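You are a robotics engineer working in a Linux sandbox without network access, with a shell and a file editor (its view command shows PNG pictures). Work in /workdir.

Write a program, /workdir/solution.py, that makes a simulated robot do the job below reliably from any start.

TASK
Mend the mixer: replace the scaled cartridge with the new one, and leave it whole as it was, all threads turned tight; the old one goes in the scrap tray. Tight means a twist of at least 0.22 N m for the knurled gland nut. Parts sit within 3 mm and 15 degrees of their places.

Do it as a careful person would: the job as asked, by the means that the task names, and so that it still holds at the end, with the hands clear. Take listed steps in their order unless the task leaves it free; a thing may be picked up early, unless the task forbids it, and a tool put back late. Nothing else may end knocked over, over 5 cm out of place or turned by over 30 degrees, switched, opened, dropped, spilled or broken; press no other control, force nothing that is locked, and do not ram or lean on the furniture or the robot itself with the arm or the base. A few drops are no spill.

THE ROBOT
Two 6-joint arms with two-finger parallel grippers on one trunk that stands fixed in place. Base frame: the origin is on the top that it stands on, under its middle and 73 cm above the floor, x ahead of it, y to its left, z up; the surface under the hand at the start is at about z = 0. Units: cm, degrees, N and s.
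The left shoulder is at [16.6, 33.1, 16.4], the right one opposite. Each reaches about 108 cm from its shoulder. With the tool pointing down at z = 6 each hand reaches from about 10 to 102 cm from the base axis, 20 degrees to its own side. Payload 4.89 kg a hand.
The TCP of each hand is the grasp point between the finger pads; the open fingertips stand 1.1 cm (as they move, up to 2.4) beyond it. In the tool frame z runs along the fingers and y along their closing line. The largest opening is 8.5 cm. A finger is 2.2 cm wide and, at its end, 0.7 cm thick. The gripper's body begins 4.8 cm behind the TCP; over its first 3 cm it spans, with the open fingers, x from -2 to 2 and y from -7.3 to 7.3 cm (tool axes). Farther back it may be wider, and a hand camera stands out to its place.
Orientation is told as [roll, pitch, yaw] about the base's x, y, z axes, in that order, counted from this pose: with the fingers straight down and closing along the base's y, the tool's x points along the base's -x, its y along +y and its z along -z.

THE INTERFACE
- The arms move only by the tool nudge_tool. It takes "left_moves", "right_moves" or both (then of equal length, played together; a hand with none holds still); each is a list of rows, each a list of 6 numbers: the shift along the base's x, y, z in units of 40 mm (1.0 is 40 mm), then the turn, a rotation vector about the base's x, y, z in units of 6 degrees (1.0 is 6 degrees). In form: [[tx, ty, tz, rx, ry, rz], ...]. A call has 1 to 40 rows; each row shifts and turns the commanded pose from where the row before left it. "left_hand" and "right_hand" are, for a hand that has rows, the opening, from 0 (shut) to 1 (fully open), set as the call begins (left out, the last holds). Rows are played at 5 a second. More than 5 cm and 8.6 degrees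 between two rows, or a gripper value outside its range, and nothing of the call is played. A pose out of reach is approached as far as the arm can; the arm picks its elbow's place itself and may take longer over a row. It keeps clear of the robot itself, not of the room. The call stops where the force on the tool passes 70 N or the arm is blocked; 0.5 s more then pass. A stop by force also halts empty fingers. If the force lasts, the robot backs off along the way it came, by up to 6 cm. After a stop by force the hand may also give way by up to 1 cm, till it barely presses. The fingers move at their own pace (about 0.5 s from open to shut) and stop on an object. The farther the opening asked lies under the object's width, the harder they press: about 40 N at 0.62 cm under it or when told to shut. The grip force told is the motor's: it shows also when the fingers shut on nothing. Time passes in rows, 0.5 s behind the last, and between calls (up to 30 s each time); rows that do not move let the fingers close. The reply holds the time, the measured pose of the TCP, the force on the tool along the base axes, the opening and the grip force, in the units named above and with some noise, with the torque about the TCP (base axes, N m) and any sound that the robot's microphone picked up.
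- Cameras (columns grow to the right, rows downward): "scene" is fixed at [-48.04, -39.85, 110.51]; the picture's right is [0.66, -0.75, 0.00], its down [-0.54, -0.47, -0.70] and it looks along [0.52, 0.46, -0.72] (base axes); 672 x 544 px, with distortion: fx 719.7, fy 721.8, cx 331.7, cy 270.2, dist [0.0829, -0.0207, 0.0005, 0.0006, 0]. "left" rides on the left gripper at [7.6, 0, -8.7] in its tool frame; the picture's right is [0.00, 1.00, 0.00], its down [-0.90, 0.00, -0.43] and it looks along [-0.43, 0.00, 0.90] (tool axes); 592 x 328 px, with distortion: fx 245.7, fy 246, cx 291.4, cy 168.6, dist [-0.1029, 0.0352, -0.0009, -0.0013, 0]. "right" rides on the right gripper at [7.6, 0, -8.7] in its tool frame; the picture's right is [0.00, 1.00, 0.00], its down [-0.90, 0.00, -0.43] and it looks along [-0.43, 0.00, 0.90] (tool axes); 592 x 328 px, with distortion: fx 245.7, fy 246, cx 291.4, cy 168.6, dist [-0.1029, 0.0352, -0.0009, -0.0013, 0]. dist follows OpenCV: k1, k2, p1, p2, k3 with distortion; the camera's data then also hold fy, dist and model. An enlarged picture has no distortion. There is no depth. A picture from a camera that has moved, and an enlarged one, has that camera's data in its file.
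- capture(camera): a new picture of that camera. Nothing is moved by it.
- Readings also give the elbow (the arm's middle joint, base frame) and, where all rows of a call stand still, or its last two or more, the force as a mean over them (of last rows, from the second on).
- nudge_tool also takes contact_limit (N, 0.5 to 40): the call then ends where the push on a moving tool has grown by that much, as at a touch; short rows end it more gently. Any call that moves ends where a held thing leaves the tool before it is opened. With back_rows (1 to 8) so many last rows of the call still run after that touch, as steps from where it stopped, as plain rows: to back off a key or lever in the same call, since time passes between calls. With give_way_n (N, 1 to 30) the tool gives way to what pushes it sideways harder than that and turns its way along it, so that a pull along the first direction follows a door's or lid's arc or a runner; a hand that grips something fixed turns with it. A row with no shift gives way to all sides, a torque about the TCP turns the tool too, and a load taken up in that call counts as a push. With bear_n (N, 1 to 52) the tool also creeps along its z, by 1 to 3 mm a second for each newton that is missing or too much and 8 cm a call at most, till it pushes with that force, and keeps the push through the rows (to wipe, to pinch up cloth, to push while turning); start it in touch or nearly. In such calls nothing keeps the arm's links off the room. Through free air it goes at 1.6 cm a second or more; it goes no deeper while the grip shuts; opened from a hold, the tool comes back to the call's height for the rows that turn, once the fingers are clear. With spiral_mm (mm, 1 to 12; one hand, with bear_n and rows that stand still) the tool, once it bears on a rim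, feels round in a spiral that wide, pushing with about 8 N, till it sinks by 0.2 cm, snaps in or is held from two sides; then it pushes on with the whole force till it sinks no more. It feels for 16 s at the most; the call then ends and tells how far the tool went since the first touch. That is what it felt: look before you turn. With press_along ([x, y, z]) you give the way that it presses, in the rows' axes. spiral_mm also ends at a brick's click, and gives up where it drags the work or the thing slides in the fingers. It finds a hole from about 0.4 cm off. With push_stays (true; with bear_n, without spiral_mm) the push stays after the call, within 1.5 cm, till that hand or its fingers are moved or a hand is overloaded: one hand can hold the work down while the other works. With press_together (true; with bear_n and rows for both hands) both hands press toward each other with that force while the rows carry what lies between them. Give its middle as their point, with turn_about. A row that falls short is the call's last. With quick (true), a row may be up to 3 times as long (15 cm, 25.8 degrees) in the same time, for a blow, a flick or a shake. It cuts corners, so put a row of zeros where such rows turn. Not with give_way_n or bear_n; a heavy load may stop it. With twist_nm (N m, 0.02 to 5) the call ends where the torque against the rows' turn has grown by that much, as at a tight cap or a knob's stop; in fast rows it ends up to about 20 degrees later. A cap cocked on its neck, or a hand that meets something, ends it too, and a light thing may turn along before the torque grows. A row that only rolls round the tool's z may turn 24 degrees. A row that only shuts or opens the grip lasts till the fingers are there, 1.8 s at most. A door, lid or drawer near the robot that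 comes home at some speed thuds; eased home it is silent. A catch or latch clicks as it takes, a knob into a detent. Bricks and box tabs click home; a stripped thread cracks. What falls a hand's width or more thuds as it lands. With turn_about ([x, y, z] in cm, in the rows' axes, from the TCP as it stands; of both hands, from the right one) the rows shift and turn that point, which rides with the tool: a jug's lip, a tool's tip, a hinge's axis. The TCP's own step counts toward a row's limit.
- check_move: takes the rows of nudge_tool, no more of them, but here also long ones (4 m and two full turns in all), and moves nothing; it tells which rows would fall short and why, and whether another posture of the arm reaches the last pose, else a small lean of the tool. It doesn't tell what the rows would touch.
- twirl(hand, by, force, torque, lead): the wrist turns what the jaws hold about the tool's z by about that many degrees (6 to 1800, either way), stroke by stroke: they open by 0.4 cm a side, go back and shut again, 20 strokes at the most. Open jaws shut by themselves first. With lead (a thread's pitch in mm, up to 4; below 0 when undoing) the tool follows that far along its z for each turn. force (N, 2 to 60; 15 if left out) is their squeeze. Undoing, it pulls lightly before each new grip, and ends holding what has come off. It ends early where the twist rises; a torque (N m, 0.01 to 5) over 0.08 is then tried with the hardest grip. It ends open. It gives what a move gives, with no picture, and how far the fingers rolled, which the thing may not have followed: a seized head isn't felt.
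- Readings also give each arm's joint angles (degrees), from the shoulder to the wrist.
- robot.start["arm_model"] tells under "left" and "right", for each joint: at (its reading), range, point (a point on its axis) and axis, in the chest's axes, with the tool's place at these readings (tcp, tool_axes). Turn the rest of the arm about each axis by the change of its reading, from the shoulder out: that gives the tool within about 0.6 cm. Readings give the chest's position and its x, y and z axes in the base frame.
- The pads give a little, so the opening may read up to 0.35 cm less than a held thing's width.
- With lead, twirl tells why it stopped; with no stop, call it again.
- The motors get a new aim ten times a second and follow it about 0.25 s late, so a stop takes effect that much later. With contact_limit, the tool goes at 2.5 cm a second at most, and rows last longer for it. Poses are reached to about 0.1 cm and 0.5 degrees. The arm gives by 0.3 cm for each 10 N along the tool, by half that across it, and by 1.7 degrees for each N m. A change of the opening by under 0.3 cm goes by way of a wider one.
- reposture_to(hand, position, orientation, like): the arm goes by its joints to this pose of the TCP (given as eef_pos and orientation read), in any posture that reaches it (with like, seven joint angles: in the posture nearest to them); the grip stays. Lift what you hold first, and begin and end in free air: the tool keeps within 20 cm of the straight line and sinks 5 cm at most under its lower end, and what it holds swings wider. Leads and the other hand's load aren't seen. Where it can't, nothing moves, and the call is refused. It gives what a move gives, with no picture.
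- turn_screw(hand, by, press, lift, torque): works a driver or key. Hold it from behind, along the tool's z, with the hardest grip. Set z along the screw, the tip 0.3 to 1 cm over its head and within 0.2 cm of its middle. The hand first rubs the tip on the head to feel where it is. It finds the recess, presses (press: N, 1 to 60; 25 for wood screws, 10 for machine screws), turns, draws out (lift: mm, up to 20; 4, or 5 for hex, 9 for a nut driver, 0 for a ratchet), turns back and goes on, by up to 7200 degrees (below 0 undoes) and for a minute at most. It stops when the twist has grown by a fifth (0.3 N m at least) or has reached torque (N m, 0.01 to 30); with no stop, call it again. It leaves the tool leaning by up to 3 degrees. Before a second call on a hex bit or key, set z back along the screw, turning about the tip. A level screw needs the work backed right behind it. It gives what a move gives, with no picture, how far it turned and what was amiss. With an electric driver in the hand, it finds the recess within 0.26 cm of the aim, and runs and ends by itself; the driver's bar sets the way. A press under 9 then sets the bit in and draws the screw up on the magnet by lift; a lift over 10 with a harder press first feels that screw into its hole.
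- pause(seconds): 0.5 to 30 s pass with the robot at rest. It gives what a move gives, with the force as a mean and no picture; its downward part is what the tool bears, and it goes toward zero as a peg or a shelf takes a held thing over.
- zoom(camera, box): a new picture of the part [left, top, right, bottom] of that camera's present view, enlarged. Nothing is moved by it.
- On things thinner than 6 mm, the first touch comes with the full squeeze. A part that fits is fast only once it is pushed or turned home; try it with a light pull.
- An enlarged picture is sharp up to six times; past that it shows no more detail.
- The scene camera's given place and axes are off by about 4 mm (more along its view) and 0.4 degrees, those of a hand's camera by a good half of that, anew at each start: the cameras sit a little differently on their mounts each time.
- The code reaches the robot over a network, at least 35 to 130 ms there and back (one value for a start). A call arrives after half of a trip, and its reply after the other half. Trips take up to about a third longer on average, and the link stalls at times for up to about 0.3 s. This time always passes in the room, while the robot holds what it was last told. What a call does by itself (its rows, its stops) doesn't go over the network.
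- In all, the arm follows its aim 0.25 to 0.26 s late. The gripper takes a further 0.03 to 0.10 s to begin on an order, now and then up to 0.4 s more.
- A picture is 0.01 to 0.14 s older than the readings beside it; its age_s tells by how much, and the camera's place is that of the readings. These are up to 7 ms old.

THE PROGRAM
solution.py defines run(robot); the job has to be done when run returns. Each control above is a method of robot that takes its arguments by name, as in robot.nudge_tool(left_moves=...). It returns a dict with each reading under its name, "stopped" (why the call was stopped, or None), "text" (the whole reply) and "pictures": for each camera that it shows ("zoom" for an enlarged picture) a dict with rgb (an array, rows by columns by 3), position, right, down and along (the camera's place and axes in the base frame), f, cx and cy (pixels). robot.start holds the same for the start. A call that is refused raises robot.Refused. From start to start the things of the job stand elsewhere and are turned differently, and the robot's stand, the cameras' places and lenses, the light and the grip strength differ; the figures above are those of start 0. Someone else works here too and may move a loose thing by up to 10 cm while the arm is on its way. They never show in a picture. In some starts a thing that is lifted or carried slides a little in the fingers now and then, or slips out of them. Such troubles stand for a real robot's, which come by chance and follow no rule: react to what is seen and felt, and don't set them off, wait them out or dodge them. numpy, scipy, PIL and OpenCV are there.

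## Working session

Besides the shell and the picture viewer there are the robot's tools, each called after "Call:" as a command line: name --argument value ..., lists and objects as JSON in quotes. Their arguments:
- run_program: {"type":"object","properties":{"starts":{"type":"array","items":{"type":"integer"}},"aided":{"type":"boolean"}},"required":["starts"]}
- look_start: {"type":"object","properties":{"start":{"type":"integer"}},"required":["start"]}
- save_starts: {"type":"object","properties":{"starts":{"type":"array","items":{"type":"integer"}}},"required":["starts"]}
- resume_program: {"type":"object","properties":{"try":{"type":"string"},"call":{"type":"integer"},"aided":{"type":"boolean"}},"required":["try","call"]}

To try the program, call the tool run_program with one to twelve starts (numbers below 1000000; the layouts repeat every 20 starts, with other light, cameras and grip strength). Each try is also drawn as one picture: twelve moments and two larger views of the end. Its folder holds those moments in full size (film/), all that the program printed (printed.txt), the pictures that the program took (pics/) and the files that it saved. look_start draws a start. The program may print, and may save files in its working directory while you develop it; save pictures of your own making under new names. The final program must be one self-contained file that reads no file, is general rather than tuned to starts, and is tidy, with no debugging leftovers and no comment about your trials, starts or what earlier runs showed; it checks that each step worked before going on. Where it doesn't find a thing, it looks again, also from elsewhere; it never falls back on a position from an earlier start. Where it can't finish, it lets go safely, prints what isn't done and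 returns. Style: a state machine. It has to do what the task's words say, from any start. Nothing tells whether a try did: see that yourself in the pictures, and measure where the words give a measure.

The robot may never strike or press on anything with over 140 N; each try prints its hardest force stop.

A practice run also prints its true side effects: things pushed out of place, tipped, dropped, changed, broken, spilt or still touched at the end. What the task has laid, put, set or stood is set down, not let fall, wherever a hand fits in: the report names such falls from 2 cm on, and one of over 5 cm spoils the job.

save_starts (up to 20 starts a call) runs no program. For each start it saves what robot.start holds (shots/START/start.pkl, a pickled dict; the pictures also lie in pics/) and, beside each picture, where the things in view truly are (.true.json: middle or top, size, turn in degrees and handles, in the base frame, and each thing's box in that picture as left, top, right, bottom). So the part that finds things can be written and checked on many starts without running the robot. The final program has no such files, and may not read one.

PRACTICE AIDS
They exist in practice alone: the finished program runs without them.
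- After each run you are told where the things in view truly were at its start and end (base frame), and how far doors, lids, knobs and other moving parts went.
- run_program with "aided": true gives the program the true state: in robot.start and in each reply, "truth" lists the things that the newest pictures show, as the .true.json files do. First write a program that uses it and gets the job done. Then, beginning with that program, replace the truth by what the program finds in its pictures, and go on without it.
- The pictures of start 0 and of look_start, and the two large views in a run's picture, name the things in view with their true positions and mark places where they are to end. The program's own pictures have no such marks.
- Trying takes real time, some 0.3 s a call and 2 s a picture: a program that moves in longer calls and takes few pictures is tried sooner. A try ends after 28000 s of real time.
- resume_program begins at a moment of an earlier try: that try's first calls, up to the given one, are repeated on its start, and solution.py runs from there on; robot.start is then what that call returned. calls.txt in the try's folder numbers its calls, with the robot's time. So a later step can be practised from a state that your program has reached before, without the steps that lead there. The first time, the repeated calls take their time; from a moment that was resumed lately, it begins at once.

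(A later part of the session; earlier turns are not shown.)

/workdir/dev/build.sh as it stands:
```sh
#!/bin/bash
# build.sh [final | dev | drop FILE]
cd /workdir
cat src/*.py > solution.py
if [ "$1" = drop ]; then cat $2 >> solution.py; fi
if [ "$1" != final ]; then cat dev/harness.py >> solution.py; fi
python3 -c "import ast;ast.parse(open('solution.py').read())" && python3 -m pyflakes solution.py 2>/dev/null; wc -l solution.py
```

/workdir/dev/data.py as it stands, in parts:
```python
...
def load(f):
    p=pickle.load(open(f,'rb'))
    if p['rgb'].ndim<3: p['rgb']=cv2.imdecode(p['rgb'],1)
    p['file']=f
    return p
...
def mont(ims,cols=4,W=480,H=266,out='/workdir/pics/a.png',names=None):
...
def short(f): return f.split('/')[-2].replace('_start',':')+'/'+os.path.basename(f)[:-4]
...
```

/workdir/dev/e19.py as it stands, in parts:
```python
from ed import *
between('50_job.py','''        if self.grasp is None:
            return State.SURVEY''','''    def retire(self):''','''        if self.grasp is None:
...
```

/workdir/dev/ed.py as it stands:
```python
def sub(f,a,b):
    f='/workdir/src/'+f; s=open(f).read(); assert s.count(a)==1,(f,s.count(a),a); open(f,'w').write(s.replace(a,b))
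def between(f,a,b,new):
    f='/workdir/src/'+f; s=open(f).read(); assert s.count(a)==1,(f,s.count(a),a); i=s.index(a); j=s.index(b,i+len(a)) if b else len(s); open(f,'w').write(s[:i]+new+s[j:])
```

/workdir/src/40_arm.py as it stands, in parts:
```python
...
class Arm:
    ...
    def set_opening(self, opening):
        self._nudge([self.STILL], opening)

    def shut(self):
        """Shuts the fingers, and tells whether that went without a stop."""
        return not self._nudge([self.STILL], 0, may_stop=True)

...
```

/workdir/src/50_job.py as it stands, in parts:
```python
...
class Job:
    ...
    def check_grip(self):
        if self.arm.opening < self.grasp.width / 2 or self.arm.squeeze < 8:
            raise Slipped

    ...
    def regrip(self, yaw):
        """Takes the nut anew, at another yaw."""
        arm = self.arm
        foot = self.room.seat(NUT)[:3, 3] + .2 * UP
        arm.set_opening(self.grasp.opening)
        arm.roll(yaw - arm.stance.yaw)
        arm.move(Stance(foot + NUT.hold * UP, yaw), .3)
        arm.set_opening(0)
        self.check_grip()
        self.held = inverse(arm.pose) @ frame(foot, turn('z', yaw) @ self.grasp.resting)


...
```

```bash
cd /workdir/dev; python3 - <<'EOF'
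from ed import *
sub('50_job.py','''        arm.set_opening(0)
        self.check_grip()
''','''        if not arm.shut():      # a stop also halts the fingers
            arm.set_opening(0)
        self.check_grip()
''')
EOF
cd ..; ls pics | head -80; ls runs/060_start507/pics | tr '\n' ' '; cat dev/data.py | head -40
```

```text
a.png
b.png
c.png
m0.png
m12.png
m18.png
m6.png
000_left.json 000_left.png 000_right.json 000_right.png 000_scene.json 000_scene.png 013_right.json 013_right.png 017_right.json 017_right.png 020_right.json 020_right.png 023_right.json 023_right.png 027_right.json 027_right.png 030_zoom.json 030_zoom.png 034_zoom.json 034_zoom.png 039_zoom.json 039_zoom.png 043_zoom.json 043_zoom.png 047_zoom.json 047_zoom.png 050_right.json 050_right.png 051_zoom.json 051_zoom.png 054_zoom.json 054_zoom.png 057_zoom.json 057_zoom.png 065_zoom.json 065_zoom.png 069_right.json 069_right.png 071_zoom.json 071_zoom.png 078_zoom.json 078_zoom.png 084_zoom.json 084_zoom.png 086_zoom.json 086_zoom.png 095_zoom.json 095_zoom.png 099_right.json 099_right.png 100_zoom.json 100_zoom.png 107_zoom.json 107_zoom.png 113_zoom.json 113_zoom.png 115_zoom.json 115_zoom.png 152_zoom.json 152_zoom.png 157_right.json 157_right.png 158_zoom.json 158_zoom.png 164_zoom.json 164_zoom.png 169_zoom.json 169_zoom.png 171_zoom.json 171_zoom.png 178_zoom.json 178_zoom.png 182_right.json 182_right.png 183_zoom.json 183_zoom.png 190_zoom.json 190_zoom.png 194_zoom.json 194_zoom.png 196_zoom.json 196_zoom.png 203_zoom.json 203_zoom.png 206_right.json 206_right.png 207_zoom.json 207_zoom.png 210_right.json 210_right.png 215_zoom.json 215_zoom.png 220_zoom.json 220_zoom.png 223_zoom.json 223_zoom.png 229_zoom.json 229_zoom.png 233_zoom.json 233_zoom.png 235_zoom.json 235_zoom.png 238_zoom.json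 238_zoom.png 244_zoom.json 244_zoom.png 248_zoom.json 248_zoom.png 250_zoom.json 250_zoom.png 257_zoom.json 257_zoom.png 260_zoom.json 260_zoom.png 262_zoom.json 262_zoom.png 266_zoom.json 266_zoom.png 270_zoom.json 270_zoom.png 275_zoom.json 275_zoom.png 277_zoom.json 277_zoom.png 285_zoom.json 285_zoom.png 288_zoom.json 288_zoom.png 290_zoom.json 290_zoom.png 294_zoom.json 294_zoom.png 381_zoom.json 381_zoom.png 386_zoom.json 386_zoom.png 388_zoom.json 388_zoom.png 394_zoom.json 394_zoom.png 397_zoom.json 397_zoom.png 399_zoom.json 399_zoom.png 404_zoom.json 404_zoom.png 408_zoom.json 408_zoom.png 413_zoom.json 413_zoom.png 415_zoom.json 415_zoom.png 422_zoom.json 422_zoom.png 425_zoom.json 425_zoom.png 428_zoom.json 428_zoom.png 431_zoom.json 431_zoom.png 435_zoom.json 435_zoom.png import pickle,glob,cv2,numpy as np,os
def load(f):
    p=pickle.load(open(f,'rb'))
    if p['rgb'].ndim<3: p['rgb']=cv2.imdecode(p['rgb'],1)
    p['file']=f
    return p
def truth(p,k):
    for t in p['truth'] or []:
        if k in t['name'] and 'centre' in t: return t
def mont(ims,cols=4,W=480,H=266,out='/workdir/pics/a.png',names=None):
    o=[]
    for i,im in enumerate(ims):
        s=min(W/im.shape[1],H/im.shape[0]); im=cv2.resize(im,None,fx=s,fy=s,interpolation=cv2.INTER_AREA if s<1 else cv2.INTER_CUBIC)
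        if im.ndim==2: im=np.dstack([im]*3)
        c=np.zeros((H,W,3),np.uint8); c[:im.shape[0],:im.shape[1]]=im[:H,:W,::-1]
        if names: cv2.putText(c,names[i],(4,14),0,.45,(0,255,255),1)
        o.append(c)
    while len(o)%cols: o.append(o[0]*0)
    cv2.imwrite(out,np.vstack([np.hstack(o[i:i+cols]) for i in range(0,len(o),cols)]))
def short(f): return f.split('/')[-2].replace('_start',':')+'/'+os.path.basename(f)[:-4]
if __name__=='__main__':
    import sys
    fs=[f for a in sys.argv[1:] for f in sorted(glob.glob('/workdir/runs/'+a+'.pkl'))]
    mont([load(f)['rgb'] for f in fs],int(os.environ.get('C',4)),int(os.environ.get('W',480)),int(os.environ.get('H',266)),names=[short(f) for f in fs])
```

```bash
cd /workdir/dev; python3 - <<'EOF'
from data import *
ims=[];names=[]
for r,ns in (('060_start507',[196,203,233,235,238,244,248,250]),):
    for n in ns:
        ims.append(cv2.imread('/workdir/runs/%s/pics/%03d_zoom.png'%(r,n))[...,::-1]); names.append('%s/%d'%(r[-3:],n))
fs=sorted(glob.glob('/workdir/runs/060_start502/pics/*_zoom.png'))
fs=[f for f in fs if 205<int(os.path.basename(f)[:3])<262][:8]
for f in fs: ims.append(cv2.imread(f)[...,::-1]); names.append('502/'+os.path.basename(f)[:3])
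mont(ims,4,480,266,names=names)
EOF
```

```text
(no output)
```

View /workdir/pics/a.png

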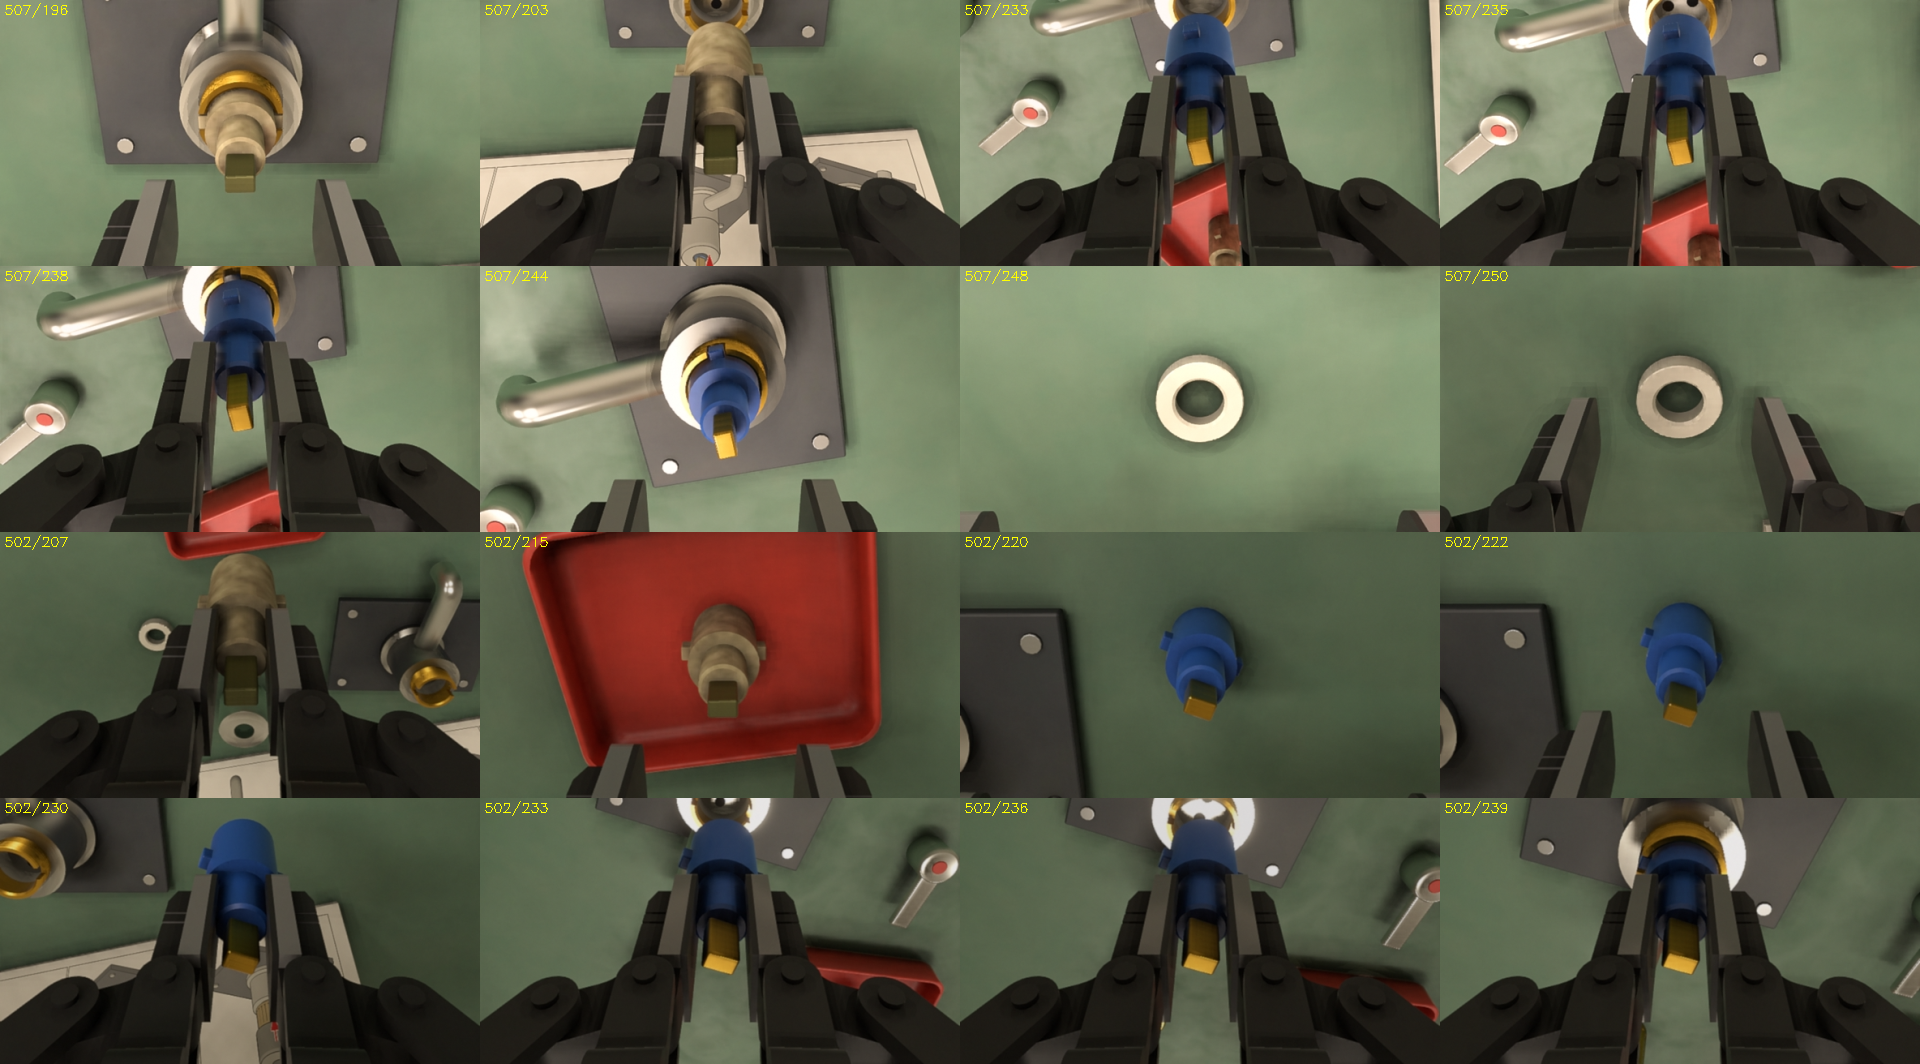

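```bash
cd /workdir/dev; ls ../runs/00[2-4]*/pics/*.png | head -60; python3 - <<'EOF'
from data import *
import re
out=[]
for f in sorted(glob.glob('/workdir/runs/0[45]*/*approach_new*.pkl')+glob.glob('/workdir/runs/0[45]*/*search_new-mix*.pkl')+glob.glob('/workdir/runs/0[45]*/*search_scaled*.pkl')+glob.glob('/workdir/runs/0[45]*/*approach_scaled*.pkl')):
    p=pickle.load(open(f,'rb'))
    if 'dist' in p or 'room' not in p: continue
    k='new cartridge' if 'new' in f else 'scaled cartridge'
    P=p['room']['parts'].get(k)
    if P is None or P[2,2]>.5: continue
    v=np.array(p['position'])-P[:3,3]; d=np.linalg.norm(v)
    out.append((-(v/d)@P[:3,2],f))
out.sort(reverse=True); print(out[:4])
mont([load(f)['rgb'] for _,f in out[:4]],2,640,355,names=[short(f) for _,f in out[:4]])
EOF
```

```text
[(np.float64(0.8066841768520269), '/workdir/runs/048_start446/265_approach_scaled-tra.pkl'), (np.float64(0.7846635546066429), '/workdir/runs/051_start477/216_approach_scaled-tra.pkl'), (np.float64(0.7081802567189842), '/workdir/runs/051_start477/291_approach_scaled-tra.pkl'), (np.float64(0.6874761123817199), '/workdir/runs/048_start446/263_approach_scaled-tra.pkl')]ls: cannot access '../runs/00[2-4]*/pics/*.png': No such file or directory
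```

View /workdir/pics/a.png

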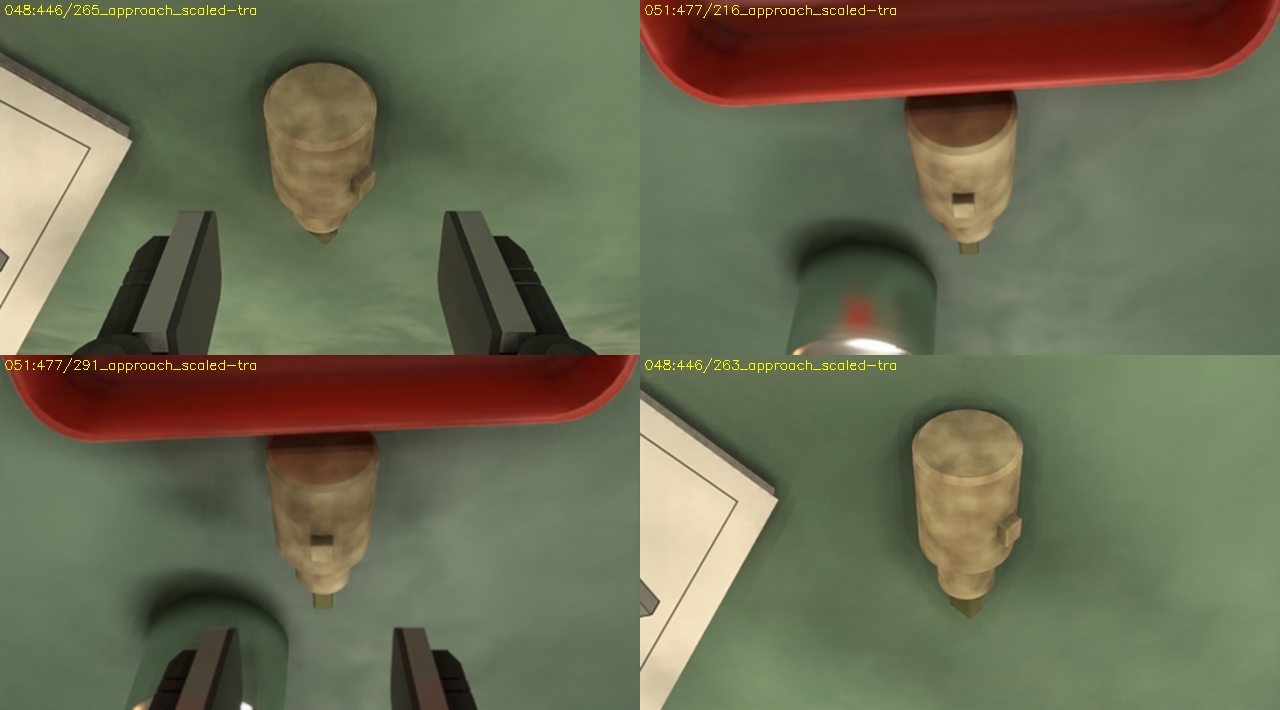

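```bash
cd /workdir; dev/build.sh final; awk 'length>120' solution.py; grep -c "_Spy\|_RESUME\|truth\|open(" solution.py; diff dev/final_a.txt solution.py; cp solution.py dev/final_b.txt; md5sum solution.py
```

```text
1557 solution.py
0
1550c1550,1551
<         arm.set_opening(0)
---
>         if not arm.shut():      # a stop also halts the fingers
>             arm.set_opening(0)
4c13cac08564bdd4af5cb9a0f11be0de  solution.py
```

Call:
run_program --starts '[524,525,526,527,528,529,530,531,532,533,534,535]'

```text
start 524: the program ran to its end; ended at 540 s after 426 calls; force stops 0; side effects: none; picture: runs/063_start524/film.png
truly, at the start (base frame, cm): new cartridge middle [12.4, -7.9, 3.2], turned -108.0 degrees; mixer lever middle [27.0, 10.0, 10.0], turned -90.0 degrees; chrome dome middle [29.0, 10.0, 6.9], turned -90.0 degrees; mixer leaflet middle [56.4, 0.1, 13.3], turned -88.0 degrees
truly, at the end (base frame, cm): mixer lever middle [27.0, 10.0, 10.0], turned -90.0 degrees; chrome dome middle [29.0, 10.0, 6.9], turned -90.0 degrees; scaled cartridge middle [29.0, -5.0, 3.6], turned -89.0 degrees; scrap tray top [28.6, -5.0, 0.4], turned 8.0 degrees; scrap tray middle [28.6, -5.0, 1.3], turned 8.0 degrees; mixer leaflet middle [56.4, 0.1, 13.3], turned -88.0 degrees
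The gland nut took a twist of 0.35 N m.
Done: the mixer is whole with its new cartridge, and the scaled one is in the tray.

start 525: the program ran to its end; ended at 458 s after 350 calls; force stops 0; side effects: none; picture: runs/063_start525/film.png
truly, at the start (base frame, cm): new cartridge middle [22.0, -6.4, 3.2], turned -164.0 degrees; mixer lever middle [32.0, 5.0, 10.0], turned -90.0 degrees; chrome dome middle [34.0, 5.0, 6.9], turned -90.0 degrees; scrap tray top [35.9, -16.3, 0.4], turned 30.0 degrees; mixer leaflet middle [60.2, 4.7, 13.3], turned -86.0 degrees; scrap tray middle [35.9, -16.3, 1.3], turned 30.0 degrees
truly, at the end (base frame, cm): mixer lever middle [32.1, 5.0, 10.0], turned -90.0 degrees; chrome dome middle [34.0, 5.0, 6.9], turned -85.0 degrees; scaled cartridge middle [35.9, -16.0, 3.6], turned -88.0 degrees; scrap tray top [35.9, -16.3, 0.4], turned 30.0 degrees; mixer leaflet middle [60.2, 4.7, 13.3], turned -86.0 degrees; scrap tray middle [35.9, -16.3, 1.3], turned 30.0 degrees
The gland nut took a twist of 0.27 N m.
Done: the mixer is whole with its new cartridge, and the scaled one is in the tray.

start 526: the program ran to its end; ended at 508 s after 379 calls; force stops 0; side effects: none; picture: runs/063_start526/film.png
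truly, at the start (base frame, cm): new cartridge middle [14.9, 3.9, 3.2], turned -138.0 degrees; mixer lever middle [22.0, 20.0, 10.0], turned -90.0 degrees; chrome dome middle [24.0, 20.0, 6.9], turned -90.0 degrees; scrap tray top [27.2, -2.4, 0.4], turned 5.0 degrees; mixer leaflet middle [45.9, 20.9, 13.3], turned -88.0 degrees; scrap tray middle [27.2, -2.4, 1.3], turned 5.0 degrees
truly, at the end (base frame, cm): mixer lever middle [22.0, 20.0, 10.0], turned -90.0 degrees; chrome dome middle [24.0, 20.0, 6.9], turned -90.0 degrees; scaled cartridge middle [27.6, -2.0, 3.6], turned -89.0 degrees; scrap tray top [27.2, -2.4, 0.4], turned 5.0 degrees; mixer leaflet middle [45.9, 20.9, 13.3], turned -88.0 degrees; scrap tray middle [27.2, -2.4, 1.3], turned 5.0 degrees
The gland nut took a twist of 0.42 N m.
Done: the mixer is whole with its new cartridge, and the scaled one is in the tray.

start 527: the program ran to its end; ended at 453 s after 364 calls; force stops 0; side effects: none; picture: runs/063_start527/film.png
truly, at the start (base frame, cm): new cartridge middle [28.5, 32.4, 3.2], turned -173.0 degrees; mixer lever middle [32.0, 20.0, 10.0], turned -90.0 degrees; chrome dome middle [34.0, 20.0, 6.9], turned -90.0 degrees; scrap tray top [31.5, -2.2, 0.4], turned -70.0 degrees; mixer leaflet middle [57.2, 14.3, 13.3], turned -85.0 degrees; scrap tray middle [31.5, -2.2, 1.3], turned -70.0 degrees
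truly, at the end (base frame, cm): new cartridge middle [34.0, 20.0, 7.2], turned 90.0 degrees; mixer lever middle [32.0, 20.0, 10.0], turned -90.0 degrees; chrome dome middle [34.0, 20.0, 6.9], turned -90.0 degrees; scaled cartridge middle [31.5, -2.0, 3.6], turned -91.0 degrees; scrap tray top [31.5, -2.2, 0.4], turned -70.0 degrees; mixer leaflet middle [57.2, 14.3, 13.3], turned -85.0 degrees; scrap tray middle [31.5, -2.2, 1.3], turned -70.0 degrees
The gland nut took a twist of 0.28 N m.
Done: the mixer is whole with its new cartridge, and the scaled one is in the tray.

start 528: the program ran to its end; ended at 473 s after 356 calls; force stops 0; side effects: none; picture: runs/063_start528/film.png
truly, at the start (base frame, cm): new cartridge middle [29.1, 8.8, 3.2], turned 67.0 degrees; mixer lever middle [27.0, 20.0, 10.0], turned -90.0 degrees; chrome dome middle [29.0, 20.0, 6.9], turned -90.0 degrees; scrap tray top [29.1, -13.8, 0.4], turned -68.0 degrees; mixer leaflet middle [49.6, 15.9, 13.3], turned -90.0 degrees; scrap tray middle [29.1, -13.8, 1.3], turned -68.0 degrees
truly, at the end (base frame, cm): mixer lever middle [27.1, 20.0, 10.0], turned -90.0 degrees; chrome dome middle [29.0, 20.0, 6.9], turned -120.0 degrees; scaled cartridge middle [29.0, -13.9, 3.6], turned -90.0 degrees; scrap tray top [29.1, -13.8, 0.4], turned -68.0 degrees; mixer leaflet middle [49.6, 15.9, 13.3], turned -90.0 degrees; scrap tray middle [29.1, -13.8, 1.3], turned -68.0 degrees
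The dome slipped from the fingers.
The gland nut took a twist of 0.36 N m.
Done: the mixer is whole with its new cartridge, and the scaled one is in the tray.

start 529: the program ran to its end; ended at 493 s after 398 calls; force stops 0; side effects: none; picture: runs/063_start529/film.png
truly, at the start (base frame, cm): new cartridge middle [24.0, -29.6, 3.2], turned -174.0 degrees; mixer lever middle [27.0, 5.0, 10.0], turned -90.0 degrees; chrome dome middle [29.0, 5.0, 6.9], turned -90.0 degrees; scrap tray top [34.5, -26.9, 0.4], turned -87.0 degrees; mixer leaflet middle [53.3, 9.3, 13.3], turned -100.0 degrees; scrap tray middle [34.5, -26.9, 1.3], turned -87.0 degrees
truly, at the end (base frame, cm): mixer lever middle [27.0, 5.1, 10.0], turned -90.0 degrees; chrome dome middle [29.0, 5.0, 6.9], turned -89.0 degrees; scaled cartridge middle [34.5, -26.5, 3.6], turned -89.0 degrees; scrap tray top [34.5, -26.9, 0.4], turned -87.0 degrees; mixer leaflet middle [53.3, 9.3, 13.3], turned -100.0 degrees; scrap tray middle [34.5, -26.9, 1.3], turned -87.0 degrees
The gland nut took a twist of 0.27 N m.
Done: the mixer is whole with its new cartridge, and the scaled one is in the tray.

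start 530: the program ran to its end; ended at 560 s after 440 calls; force stops 0; side effects: none; picture: runs/063_start530/film.png
truly, at the start (base frame, cm): new cartridge middle [9.9, 2.1, 3.2], turned 169.0 degrees; mixer lever middle [22.0, 15.0, 10.0], turned -90.0 degrees; chrome dome middle [24.0, 15.0, 6.9], turned -90.0 degrees; scrap tray top [18.9, -10.8, 0.4], turned -122.0 degrees; mixer leaflet middle [40.4, 18.9, 13.3], turned -86.0 degrees
truly, at the end (base frame, cm): mixer lever middle [22.0, 15.0, 10.0], turned -90.0 degrees; chrome dome middle [24.0, 15.0, 6.9], turned -90.0 degrees; scaled cartridge middle [18.9, -11.1, 3.6], turned -85.0 degrees; scrap tray top [18.9, -10.8, 0.4], turned -122.0 degrees; mixer leaflet middle [40.4, 18.9, 13.3], turned -86.0 degrees; scrap tray middle [18.9, -10.8, 1.3], turned -122.0 degrees
The gland nut took a twist of 0.31 N m.
Done: the mixer is whole with its new cartridge, and the scaled one is in the tray.

start 531: the program ran to its end; ended at 606 s after 479 calls; force stops 0; side effects: none; picture: runs/063_start531/film.png
truly, at the start (base frame, cm): new cartridge middle [20.2, 1.1, 3.2], turned 40.0 degrees; mixer lever middle [32.0, 5.0, 10.0], turned -90.0 degrees; chrome dome middle [34.0, 5.0, 6.9], turned -90.0 degrees; scrap tray top [33.5, -22.1, 0.4], turned -170.0 degrees; mixer leaflet middle [54.7, 9.6, 13.3], turned -94.0 degrees; scrap tray middle [33.5, -22.1, 1.3], turned -170.0 degrees
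truly, at the end (base frame, cm): mixer lever middle [32.0, 5.0, 10.0], turned -89.0 degrees; chrome dome middle [34.0, 5.0, 6.9], turned -89.0 degrees; scaled cartridge middle [33.5, -22.0, 3.6], turned -89.0 degrees; scrap tray top [33.5, -22.1, 0.4], turned -170.0 degrees; mixer leaflet middle [54.7, 9.6, 13.3], turned -94.0 degrees; scrap tray middle [33.5, -22.1, 1.3], turned -170.0 degrees
The gland nut took a twist of 0.26 N m.
The gland nut took a twist of 0.29 N m.
Done: the mixer is whole with its new cartridge, and the scaled one is in the tray.

start 532: the program ran to its end; ended at 491 s after 402 calls; force stops 0; side effects: none; picture: runs/063_start532/film.png
truly, at the start (base frame, cm): new cartridge middle [44.9, 18.1, 3.2], turned 87.0 degrees; mixer lever middle [32.0, 15.0, 10.0], turned -90.0 degrees; chrome dome middle [34.0, 15.0, 6.9], turned -90.0 degrees; mixer leaflet middle [59.2, 22.1, 13.3], turned -93.0 degrees; scrap tray middle [32.2, -14.1, 1.3], turned -79.0 degrees
truly, at the end (base frame, cm): new cartridge middle [34.0, 15.0, 7.2], turned 88.0 degrees; mixer lever middle [32.1, 15.0, 10.0], turned -90.0 degrees; chrome dome middle [34.0, 15.0, 6.9], turned -91.0 degrees; scaled cartridge middle [32.5, -13.9, 3.6], turned -90.0 degrees; scrap tray top [32.2, -14.1, 0.4], turned -79.0 degrees; mixer leaflet middle [59.2, 22.1, 13.3], turned -93.0 degrees; scrap tray middle [32.2, -14.1, 1.3], turned -79.0 degrees
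The gland nut took a twist of 0.33 N m.
Done: the mixer is whole with its new cartridge, and the scaled one is in the tray.

start 533: the program ran to its end; ended at 485 s after 381 calls; force stops 0; side effects: none; picture: runs/063_start533/film.png
truly, at the start (base frame, cm): new cartridge middle [40.3, 10.0, 3.2], turned -34.0 degrees; mixer lever middle [32.0, 10.0, 10.0], turned -90.0 degrees; chrome dome middle [34.0, 10.0, 6.9], turned -90.0 degrees; scrap tray top [29.6, -11.3, 0.4], turned -64.0 degrees; mixer leaflet middle [56.4, 3.4, 13.3], turned -97.0 degrees; scrap tray middle [29.6, -11.3, 1.3], turned -64.0 degrees
truly, at the end (base frame, cm): mixer lever middle [32.0, 9.9, 10.0], turned -90.0 degrees; chrome dome middle [34.0, 10.0, 6.9], turned -89.0 degrees; scaled cartridge middle [29.5, -11.1, 3.6], turned -90.0 degrees; scrap tray top [29.6, -11.3, 0.4], turned -64.0 degrees; mixer leaflet middle [56.4, 3.4, 13.3], turned -97.0 degrees; scrap tray middle [29.6, -11.3, 1.3], turned -64.0 degrees
The gland nut took a twist of 0.35 N m.
Done: the mixer is whole with its new cartridge, and the scaled one is in the tray.

start 534: the program ran to its end; ended at 519 s after 416 calls; force stops 0; side effects: none; picture: runs/063_start534/film.png
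truly, at the start (base frame, cm): new cartridge middle [30.2, -4.8, 3.2], turned -47.0 degrees; mixer lever middle [27.0, 10.0, 10.0], turned -90.0 degrees; chrome dome middle [29.0, 10.0, 6.9], turned -90.0 degrees; scrap tray top [17.5, -13.4, 0.4], turned 131.0 degrees; mixer leaflet middle [52.4, 9.9, 13.3], turned -78.0 degrees
truly, at the end (base frame, cm): mixer lever middle [27.1, 10.0, 10.0], turned -90.0 degrees; chrome dome middle [29.0, 10.0, 6.9], turned -90.0 degrees; scaled cartridge middle [18.0, -12.9, 3.6], turned -88.0 degrees; scrap tray top [17.5, -13.4, 0.4], turned 131.0 degrees; mixer leaflet middle [52.4, 9.9, 13.3], turned -78.0 degrees; scrap tray middle [17.5, -13.4, 1.3], turned 131.0 degrees
The gland nut took a twist of 0.31 N m.
Done: the mixer is whole with its new cartridge, and the scaled one is in the tray.

start 535: the program ran to its end; ended at 528 s after 403 calls; force stops 0; side effects: none; picture: runs/063_start535/film.png
truly, at the start (base frame, cm): new cartridge middle [20.2, -9.3, 3.2], turned -98.0 degrees; mixer lever middle [22.0, 5.0, 10.0], turned -90.0 degrees; chrome dome middle [24.0, 5.0, 6.9], turned -90.0 degrees; scrap tray top [32.1, -23.5, 0.4], turned -73.0 degrees; mixer leaflet middle [43.7, 14.1, 13.3], turned -72.0 degrees; scrap tray middle [32.1, -23.5, 1.3], turned -73.0 degrees
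truly, at the end (base frame, cm): mixer lever middle [22.0, 5.0, 10.0], turned -90.0 degrees; chrome dome middle [24.0, 5.0, 6.9], turned -90.0 degrees; scaled cartridge middle [31.8, -23.5, 3.6], turned -89.0 degrees; scrap tray top [32.1, -23.5, 0.4], turned -73.0 degrees; mixer leaflet middle [43.7, 14.1, 13.3], turned -72.0 degrees; scrap tray middle [32.1, -23.5, 1.3], turned -73.0 degrees
The gland nut took a twist of 0.31 N m.
Done: the mixer is whole with its new cartridge, and the scaled one is in the tray.
```

Call:
run_program --starts '[536,537,538,539,540,541,542,543,91204,92309,93412,94517]'

```text
start 536: the program ran to its end; ended at 568 s after 442 calls; force stops 0; side effects: none; picture: runs/064_start536/film.png
truly, at the start (base frame, cm): new cartridge middle [31.0, 12.4, 3.2], turned -164.0 degrees; mixer lever middle [22.0, 5.0, 10.0], turned -90.0 degrees; chrome dome middle [24.0, 5.0, 6.9], turned -90.0 degrees; scrap tray top [20.1, -16.0, 0.4], turned -61.0 degrees; mixer leaflet middle [47.1, 2.7, 13.3], turned -88.0 degrees; scrap tray middle [20.1, -16.0, 1.3], turned -61.0 degrees
truly, at the end (base frame, cm): mixer lever middle [22.0, 5.0, 10.0], turned -90.0 degrees; chrome dome middle [24.0, 5.0, 6.9], turned 14.0 degrees; scaled cartridge middle [20.5, -16.0, 3.6], turned -89.0 degrees; scrap tray top [20.1, -16.0, 0.4], turned -61.0 degrees; mixer leaflet middle [47.1, 2.7, 13.3], turned -88.0 degrees; scrap tray middle [20.1, -16.0, 1.3], turned -61.0 degrees
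The gland nut took a twist of 0.42 N m.
The dome slipped from the fingers.
Done: the mixer is whole with its new cartridge, and the scaled one is in the tray.

start 537: the program ran to its end; ended at 573 s after 465 calls; force stops 0; side effects: none; picture: runs/064_start537/film.png
truly, at the start (base frame, cm): new cartridge middle [19.7, 13.3, 3.2], turned 76.0 degrees; mixer lever middle [32.0, 10.0, 10.0], turned -90.0 degrees; chrome dome middle [34.0, 10.0, 6.9], turned -90.0 degrees; scrap tray top [33.9, -8.8, 0.4], turned 98.0 degrees; mixer leaflet middle [60.5, 15.1, 13.3], turned -82.0 degrees; scrap tray middle [33.9, -8.8, 1.3], turned 98.0 degrees
truly, at the end (base frame, cm): mixer lever middle [32.0, 10.0, 10.0], turned -90.0 degrees; chrome dome middle [34.0, 10.0, 6.9], turned -90.0 degrees; scaled cartridge middle [34.0, -8.5, 3.6], turned -88.0 degrees; scrap tray top [33.9, -8.8, 0.4], turned 98.0 degrees; mixer leaflet middle [60.5, 15.1, 13.3], turned -82.0 degrees; scrap tray middle [33.9, -8.8, 1.3], turned 98.0 degrees
The gland nut took a twist of 0.25 N m.
The gland nut took a twist of 0.41 N m.
Done: the mixer is whole with its new cartridge, and the scaled one is in the tray.

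start 538: the program ran to its end; ended at 564 s after 430 calls; force stops 0; side effects: none; picture: runs/064_start538/film.png
truly, at the start (base frame, cm): new cartridge middle [10.5, 0.4, 3.2], turned -16.0 degrees; mixer lever middle [27.0, 15.0, 10.0], turned -90.0 degrees; chrome dome middle [29.0, 15.0, 6.9], turned -90.0 degrees; scrap tray top [24.1, -9.5, 0.4], turned 41.0 degrees; mixer leaflet middle [48.6, 23.8, 13.3], turned -99.0 degrees
truly, at the end (base frame, cm): mixer lever middle [27.1, 15.0, 10.0], turned -90.0 degrees; chrome dome middle [29.0, 15.0, 6.9], turned -90.0 degrees; scaled cartridge middle [23.9, -9.6, 3.6], turned -90.0 degrees; scrap tray top [24.1, -9.5, 0.4], turned 41.0 degrees; mixer leaflet middle [48.6, 23.8, 13.3], turned -99.0 degrees; scrap tray middle [24.1, -9.5, 1.3], turned 41.0 degrees
The gland nut took a twist of 0.29 N m.
Done: the mixer is whole with its new cartridge, and the scaled one is in the tray.

start 539: the program ran to its end; ended at 550 s after 426 calls; force stops 0; side effects: none; picture: runs/064_start539/film.png
truly, at the start (base frame, cm): new cartridge middle [40.4, 5.2, 3.2], turned 158.0 degrees; mixer lever middle [32.0, 20.0, 10.0], turned -90.0 degrees; chrome dome middle [34.0, 20.0, 6.9], turned -90.0 degrees; scrap tray top [31.4, -8.7, 0.4], turned -52.0 degrees; mixer leaflet middle [58.1, 14.5, 13.3], turned -84.0 degrees; scrap tray middle [31.4, -8.7, 1.3], turned -52.0 degrees
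truly, at the end (base frame, cm): new cartridge middle [34.0, 20.0, 7.2], turned 89.0 degrees; mixer lever middle [32.0, 20.0, 10.0], turned -90.0 degrees; chrome dome middle [34.0, 20.0, 6.9], turned -90.0 degrees; scaled cartridge middle [31.5, -8.5, 3.6], turned -88.0 degrees; scrap tray top [31.4, -8.7, 0.4], turned -52.0 degrees; mixer leaflet middle [58.1, 14.5, 13.3], turned -84.0 degrees; scrap tray middle [31.4, -8.7, 1.3], turned -52.0 degrees
The pressure ring is not seen where it was.
The gland nut took a twist of 0.31 N m.
Done: the mixer is whole with its new cartridge, and the scaled one is in the tray.

start 540: the program ran to its end; ended at 581 s after 433 calls; force stops 0; side effects: none; picture: runs/064_start540/film.png
truly, at the start (base frame, cm): new cartridge middle [9.2, 16.3, 3.2], turned 48.0 degrees; mixer lever middle [22.0, 20.0, 10.0], turned -90.0 degrees; chrome dome middle [24.0, 20.0, 6.9], turned -90.0 degrees; scrap tray top [25.0, -1.6, 0.4], turned 17.0 degrees; mixer leaflet middle [51.1, 28.3, 13.3], turned -95.0 degrees; scrap tray middle [25.0, -1.6, 1.3], turned 17.0 degrees
truly, at the end (base frame, cm): mixer lever middle [22.0, 20.0, 10.0], turned -90.0 degrees; chrome dome middle [24.0, 20.0, 6.9], turned -90.0 degrees; scaled cartridge middle [25.0, -1.5, 3.6], turned -88.0 degrees; scrap tray top [25.0, -1.6, 0.4], turned 17.0 degrees; mixer leaflet middle [51.1, 28.3, 13.3], turned -95.0 degrees; scrap tray middle [25.0, -1.6, 1.3], turned 17.0 degrees
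The gland nut took a twist of 0.38 N m.
Done: the mixer is whole with its new cartridge, and the scaled one is in the tray.

start 541: the program ran to its end; ended at 536 s after 435 calls; force stops 0; side effects: none; picture: runs/064_start541/film.png
truly, at the start (base frame, cm): new cartridge middle [30.3, 0.4, 3.2], turned -23.0 degrees; mixer lever middle [22.0, 10.0, 10.0], turned -90.0 degrees; chrome dome middle [24.0, 10.0, 6.9], turned -90.0 degrees; scrap tray top [20.3, -5.6, 0.4], turned -105.0 degrees; mixer leaflet middle [49.1, 6.5, 13.3], turned -100.0 degrees
truly, at the end (base frame, cm): new cartridge middle [24.0, 10.0, 7.2], turned -91.0 degrees; mixer lever middle [22.1, 9.9, 10.0], turned -90.0 degrees; chrome dome middle [24.0, 10.0, 6.9], turned -89.0 degrees; scaled cartridge middle [20.6, -5.0, 3.6], turned -88.0 degrees; scrap tray top [20.3, -5.6, 0.4], turned -105.0 degrees; mixer leaflet middle [49.1, 6.5, 13.3], turned -100.0 degrees; scrap tray middle [20.3, -5.6, 1.3], turned -105.0 degrees
The pressure ring is not seen where it was.
The gland nut slipped from the fingers.
The gland nut took a twist of 0.33 N m.
Done: the mixer is whole with its new cartridge, and the scaled one is in the tray.

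start 542: the program ran to its end; ended at 515 s after 402 calls; force stops 0; side effects: none; picture: runs/064_start542/film.png
truly, at the start (base frame, cm): new cartridge middle [30.2, 32.4, 3.2], turned 69.0 degrees; mixer lever middle [32.0, 20.0, 10.0], turned -90.0 degrees; chrome dome middle [34.0, 20.0, 6.9], turned -90.0 degrees; scrap tray top [18.8, 4.2, 0.4], turned 100.0 degrees; mixer leaflet middle [54.5, 21.1, 13.3], turned -76.0 degrees; scrap tray middle [18.8, 4.2, 1.3], turned 100.0 degrees
truly, at the end (base frame, cm): mixer lever middle [32.1, 20.0, 10.0], turned -90.0 degrees; chrome dome middle [34.0, 20.0, 6.9], turned -90.0 degrees; scaled cartridge middle [19.0, 4.5, 3.6], turned -90.0 degrees; scrap tray top [18.8, 4.2, 0.4], turned 100.0 degrees; mixer leaflet middle [54.5, 21.1, 13.3], turned -76.0 degrees; scrap tray middle [18.8, 4.2, 1.3], turned 100.0 degrees
The gland nut took a twist of 0.29 N m.
Done: the mixer is whole with its new cartridge, and the scaled one is in the tray.

start 543: the program ran to its end; ended at 520 s after 391 calls; force stops 0; side effects: none; picture: runs/064_start543/film.png
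truly, at the start (base frame, cm): new cartridge middle [32.2, -2.4, 3.2], turned 123.0 degrees; mixer lever middle [32.0, 15.0, 10.0], turned -90.0 degrees; chrome dome middle [34.0, 15.0, 6.9], turned -90.0 degrees; scrap tray top [24.5, -13.9, 0.4], turned -55.0 degrees; mixer leaflet middle [55.2, 19.3, 13.3], turned -74.0 degrees; scrap tray middle [24.5, -13.9, 1.3], turned -55.0 degrees
truly, at the end (base frame, cm): mixer lever middle [32.0, 15.0, 10.0], turned -89.0 degrees; chrome dome middle [34.0, 15.0, 6.9], turned -89.0 degrees; scaled cartridge middle [24.5, -13.6, 3.6], turned -89.0 degrees; scrap tray top [24.5, -13.9, 0.4], turned -55.0 degrees; mixer leaflet middle [55.2, 19.3, 13.3], turned -74.0 degrees; scrap tray middle [24.5, -13.9, 1.3], turned -55.0 degrees
The gland nut took a twist of 0.35 N m.
Done: the mixer is whole with its new cartridge, and the scaled one is in the tray.

start 91204: the program ran to its end; ended at 525 s after 396 calls; force stops 0; side effects: none; picture: runs/064_start91204/film.png
truly, at the start (base frame, cm): new cartridge middle [12.4, -7.9, 3.2], turned -108.0 degrees; mixer lever middle [27.0, 10.0, 10.0], turned -90.0 degrees; chrome dome middle [29.0, 10.0, 6.9], turned -90.0 degrees; mixer leaflet middle [56.4, 0.1, 13.3], turned -88.0 degrees
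truly, at the end (base frame, cm): mixer lever middle [27.0, 10.1, 10.0], turned -90.0 degrees; chrome dome middle [29.0, 10.0, 6.9], turned -89.0 degrees; scaled cartridge middle [28.4, -5.0, 3.6], turned -89.0 degrees; scrap tray top [28.6, -5.0, 0.4], turned 8.0 degrees; scrap tray middle [28.6, -5.0, 1.3], turned 8.0 degrees; mixer leaflet middle [56.4, 0.1, 13.3], turned -88.0 degrees
The gland nut took a twist of 0.38 N m.
Done: the mixer is whole with its new cartridge, and the scaled one is in the tray.

start 92309: the program ran to its end; ended at 547 s after 471 calls; force stops 0; side effects: none; picture: runs/064_start92309/film.png
truly, at the start (base frame, cm): mixer lever middle [27.0, 5.0, 10.0], turned -90.0 degrees; chrome dome middle [29.0, 5.0, 6.9], turned -90.0 degrees; scrap tray top [34.5, -26.9, 0.4], turned -87.0 degrees; mixer leaflet middle [53.3, 9.3, 13.3], turned -100.0 degrees; scrap tray middle [34.5, -26.9, 1.3], turned -87.0 degrees
truly, at the end (base frame, cm): mixer lever middle [27.1, 5.0, 10.0], turned -90.0 degrees; chrome dome middle [29.0, 5.0, 6.9], turned -90.0 degrees; scaled cartridge middle [34.5, -27.1, 3.6], turned -90.0 degrees; scrap tray top [34.5, -26.9, 0.4], turned -87.0 degrees; mixer leaflet middle [53.3, 9.3, 13.3], turned -100.0 degrees; scrap tray middle [34.5, -26.9, 1.3], turned -87.0 degrees
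The gland nut took a twist of 0.33 N m.
Done: the mixer is whole with its new cartridge, and the scaled one is in the tray.

start 93412: the program ran to its end; ended at 528 s after 410 calls; force stops 0; side effects: none; picture: runs/064_start93412/film.png
truly, at the start (base frame, cm): new cartridge middle [44.9, 18.1, 3.2], turned 87.0 degrees; mixer lever middle [32.0, 15.0, 10.0], turned -90.0 degrees; chrome dome middle [34.0, 15.0, 6.9], turned -90.0 degrees; scrap tray top [32.2, -14.1, 0.4], turned -79.0 degrees; mixer leaflet middle [59.2, 22.1, 13.3], turned -93.0 degrees; scrap tray middle [32.2, -14.1, 1.3], turned -79.0 degrees
truly, at the end (base frame, cm): new cartridge middle [34.0, 15.0, 7.2], turned 89.0 degrees; mixer lever middle [32.0, 15.0, 10.0], turned -90.0 degrees; chrome dome middle [34.0, 15.0, 6.9], turned -90.0 degrees; scaled cartridge middle [32.3, -14.0, 3.6], turned -88.0 degrees; scrap tray top [32.2, -14.1, 0.4], turned -79.0 degrees; mixer leaflet middle [59.2, 22.1, 13.3], turned -93.0 degrees; scrap tray middle [32.2, -14.1, 1.3], turned -79.0 degrees
The gland nut took a twist of 0.30 N m.
Done: the mixer is whole with its new cartridge, and the scaled one is in the tray.

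start 94517: the program ran to its end; ended at 494 s after 365 calls; force stops 0; side effects: none; picture: runs/064_start94517/film.png
truly, at the start (base frame, cm): new cartridge middle [19.7, 13.3, 3.2], turned 76.0 degrees; mixer lever middle [32.0, 10.0, 10.0], turned -90.0 degrees; chrome dome middle [34.0, 10.0, 6.9], turned -90.0 degrees; scrap tray top [33.9, -8.8, 0.4], turned 98.0 degrees; mixer leaflet middle [60.5, 15.1, 13.3], turned -82.0 degrees; scrap tray middle [33.9, -8.8, 1.3], turned 98.0 degrees
truly, at the end (base frame, cm): mixer lever middle [32.0, 10.0, 10.0], turned -90.0 degrees; chrome dome middle [34.0, 10.0, 6.9], turned -90.0 degrees; scaled cartridge middle [33.9, -8.5, 3.6], turned -88.0 degrees; scrap tray top [33.9, -8.8, 0.4], turned 98.0 degrees; mixer leaflet middle [60.5, 15.1, 13.3], turned -82.0 degrees; scrap tray middle [33.9, -8.8, 1.3], turned 98.0 degrees
The gland nut took a twist of 0.35 N m.
Done: the mixer is whole with its new cartridge, and the scaled one is in the tray.
```

```bash
cd /workdir/dev; python3 - <<'EOF'
from data import *
import json,re
ims=[];names=[]
for d in sorted(glob.glob('/workdir/runs/06[34]_start*')):
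    calls=[l.split() for l in open(d+'/calls.txt')]
    kinds={int(c[0]):c[3] for c in calls}
    run5=[n for n in kinds if all(kinds.get(n-k)=='pause' for k in range(5))]
    zs=sorted(int(os.path.basename(f)[:3]) for f in glob.glob(d+'/pics/*_zoom.png'))
    img=lambda n: cv2.imread(d+'/pics/%03d_zoom.png'%n)[...,::-1]
    pos=lambda n: np.array(json.load(open(d+'/pics/%03d_zoom.json'%n))['position'])
    def aim(n):
        j=json.load(open(d+'/pics/%03d_zoom.json'%n)); h,w=img(n).shape[:2]
        r=np.array(j['along'])+np.array(j['right'])*(w/2-j['cx'])/j['f']+np.array(j['down'])*(h/2-j['cy'])/j['f']
        p=np.array(j['position']); return (p+r*(7.6-p[2])/r[2])[:2]
    nut=min(n for n in zs if n>max(run5)); m=aim(nut)
    before=[n for n in zs if n<min(run5)][::-1]
    i=next(k for k,n in enumerate(before) if np.linalg.norm(aim(n)-m)>7)
    ring=next(n for n in before[i:] if np.linalg.norm(aim(n)-m)<.7)
    for n in (ring,nut,zs[-1]):
        im=img(n); h,w=im.shape[:2]; ims.append(im[:,(w-h)//2:(w+h)//2]); names.append(d.split('start')[1] if n==ring else '')
mont(ims,12,160,160,names=names)
EOF
cd ..; md5sum solution.py runs/064_start536/solution.py; python3 -m pyflakes solution.py; grep -n "#" solution.py | grep -v -- "-----" | cut -c1-170
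```

```text
4c13cac08564bdd4af5cb9a0f11be0de  solution.py
4c13cac08564bdd4af5cb9a0f11be0de  runs/064_start536/solution.py
177:    seat: float         # height of its foot in the mixer
178:    hold: float         # height of the TCP over its foot when it is held
179:    width: float        # the opening that holds it
180:    period: int         # it looks the same after this turn about its axis; 0: after any
181:    rests: tuple        # the other ways in which it can lie on a level, as tilt and turn about its axis
182:    grips: tuple        # how it is taken when it lies: point between the pads, their line (None: across), opening
213:# Bounds of the tints, counted from the tint of the table.
485:SEEN, SURE = .5, .6     # the match from which a part counts as seen, and from which no better one is sought
486:DOUBT = .08             # by how much an unusual pose has to match better than a usual one
726:LEAN = 30               # how far the hand may lean any way; further only along the arm, and away from its camera
727:GIVE = .04              # how far the arm gives along the tool for each N
882:        # The next move makes up for a clear miss in free air, and for part of a small one after a fine move.
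941:DETOUR = 1.             # the cost of a grasp that only moves a part to a better place
949:    resting: np.ndarray     # how the part is turned when it is set down, for a hand without yaw
951:    direct: bool = False    # whether it holds the part as is needed to fit it
996:    # The ring is too low for a hand that leans far: it is set down aslant, and settles by itself.
1019:                    position += .5 * towards(yaw)       # only a pad's low corner meets the arm of an overturned lever
1031:TRIES = 14              # how often a state may be entered for one errand
1035:THREAD = 7 * 360        # more than the gland nut ever needs to be turned
1036:TIGHT = .22             # the twist at which it is tight (N m)
1053:        self.held = None        # the pose of the held part in the tool frame
1054:        self.fast = False       # whether the part just placed was felt to go home
1185:        if low > .05:       # the fingertips reach further as they shut, and must not meet the table
1372:        elif self.goal is Goal.TRAY:    # what fell in is taken up and set down, unless the hand can't get at it
1550:        if not arm.shut():      # a stop also halts the fingers
python3.13: No module named pyflakes
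```

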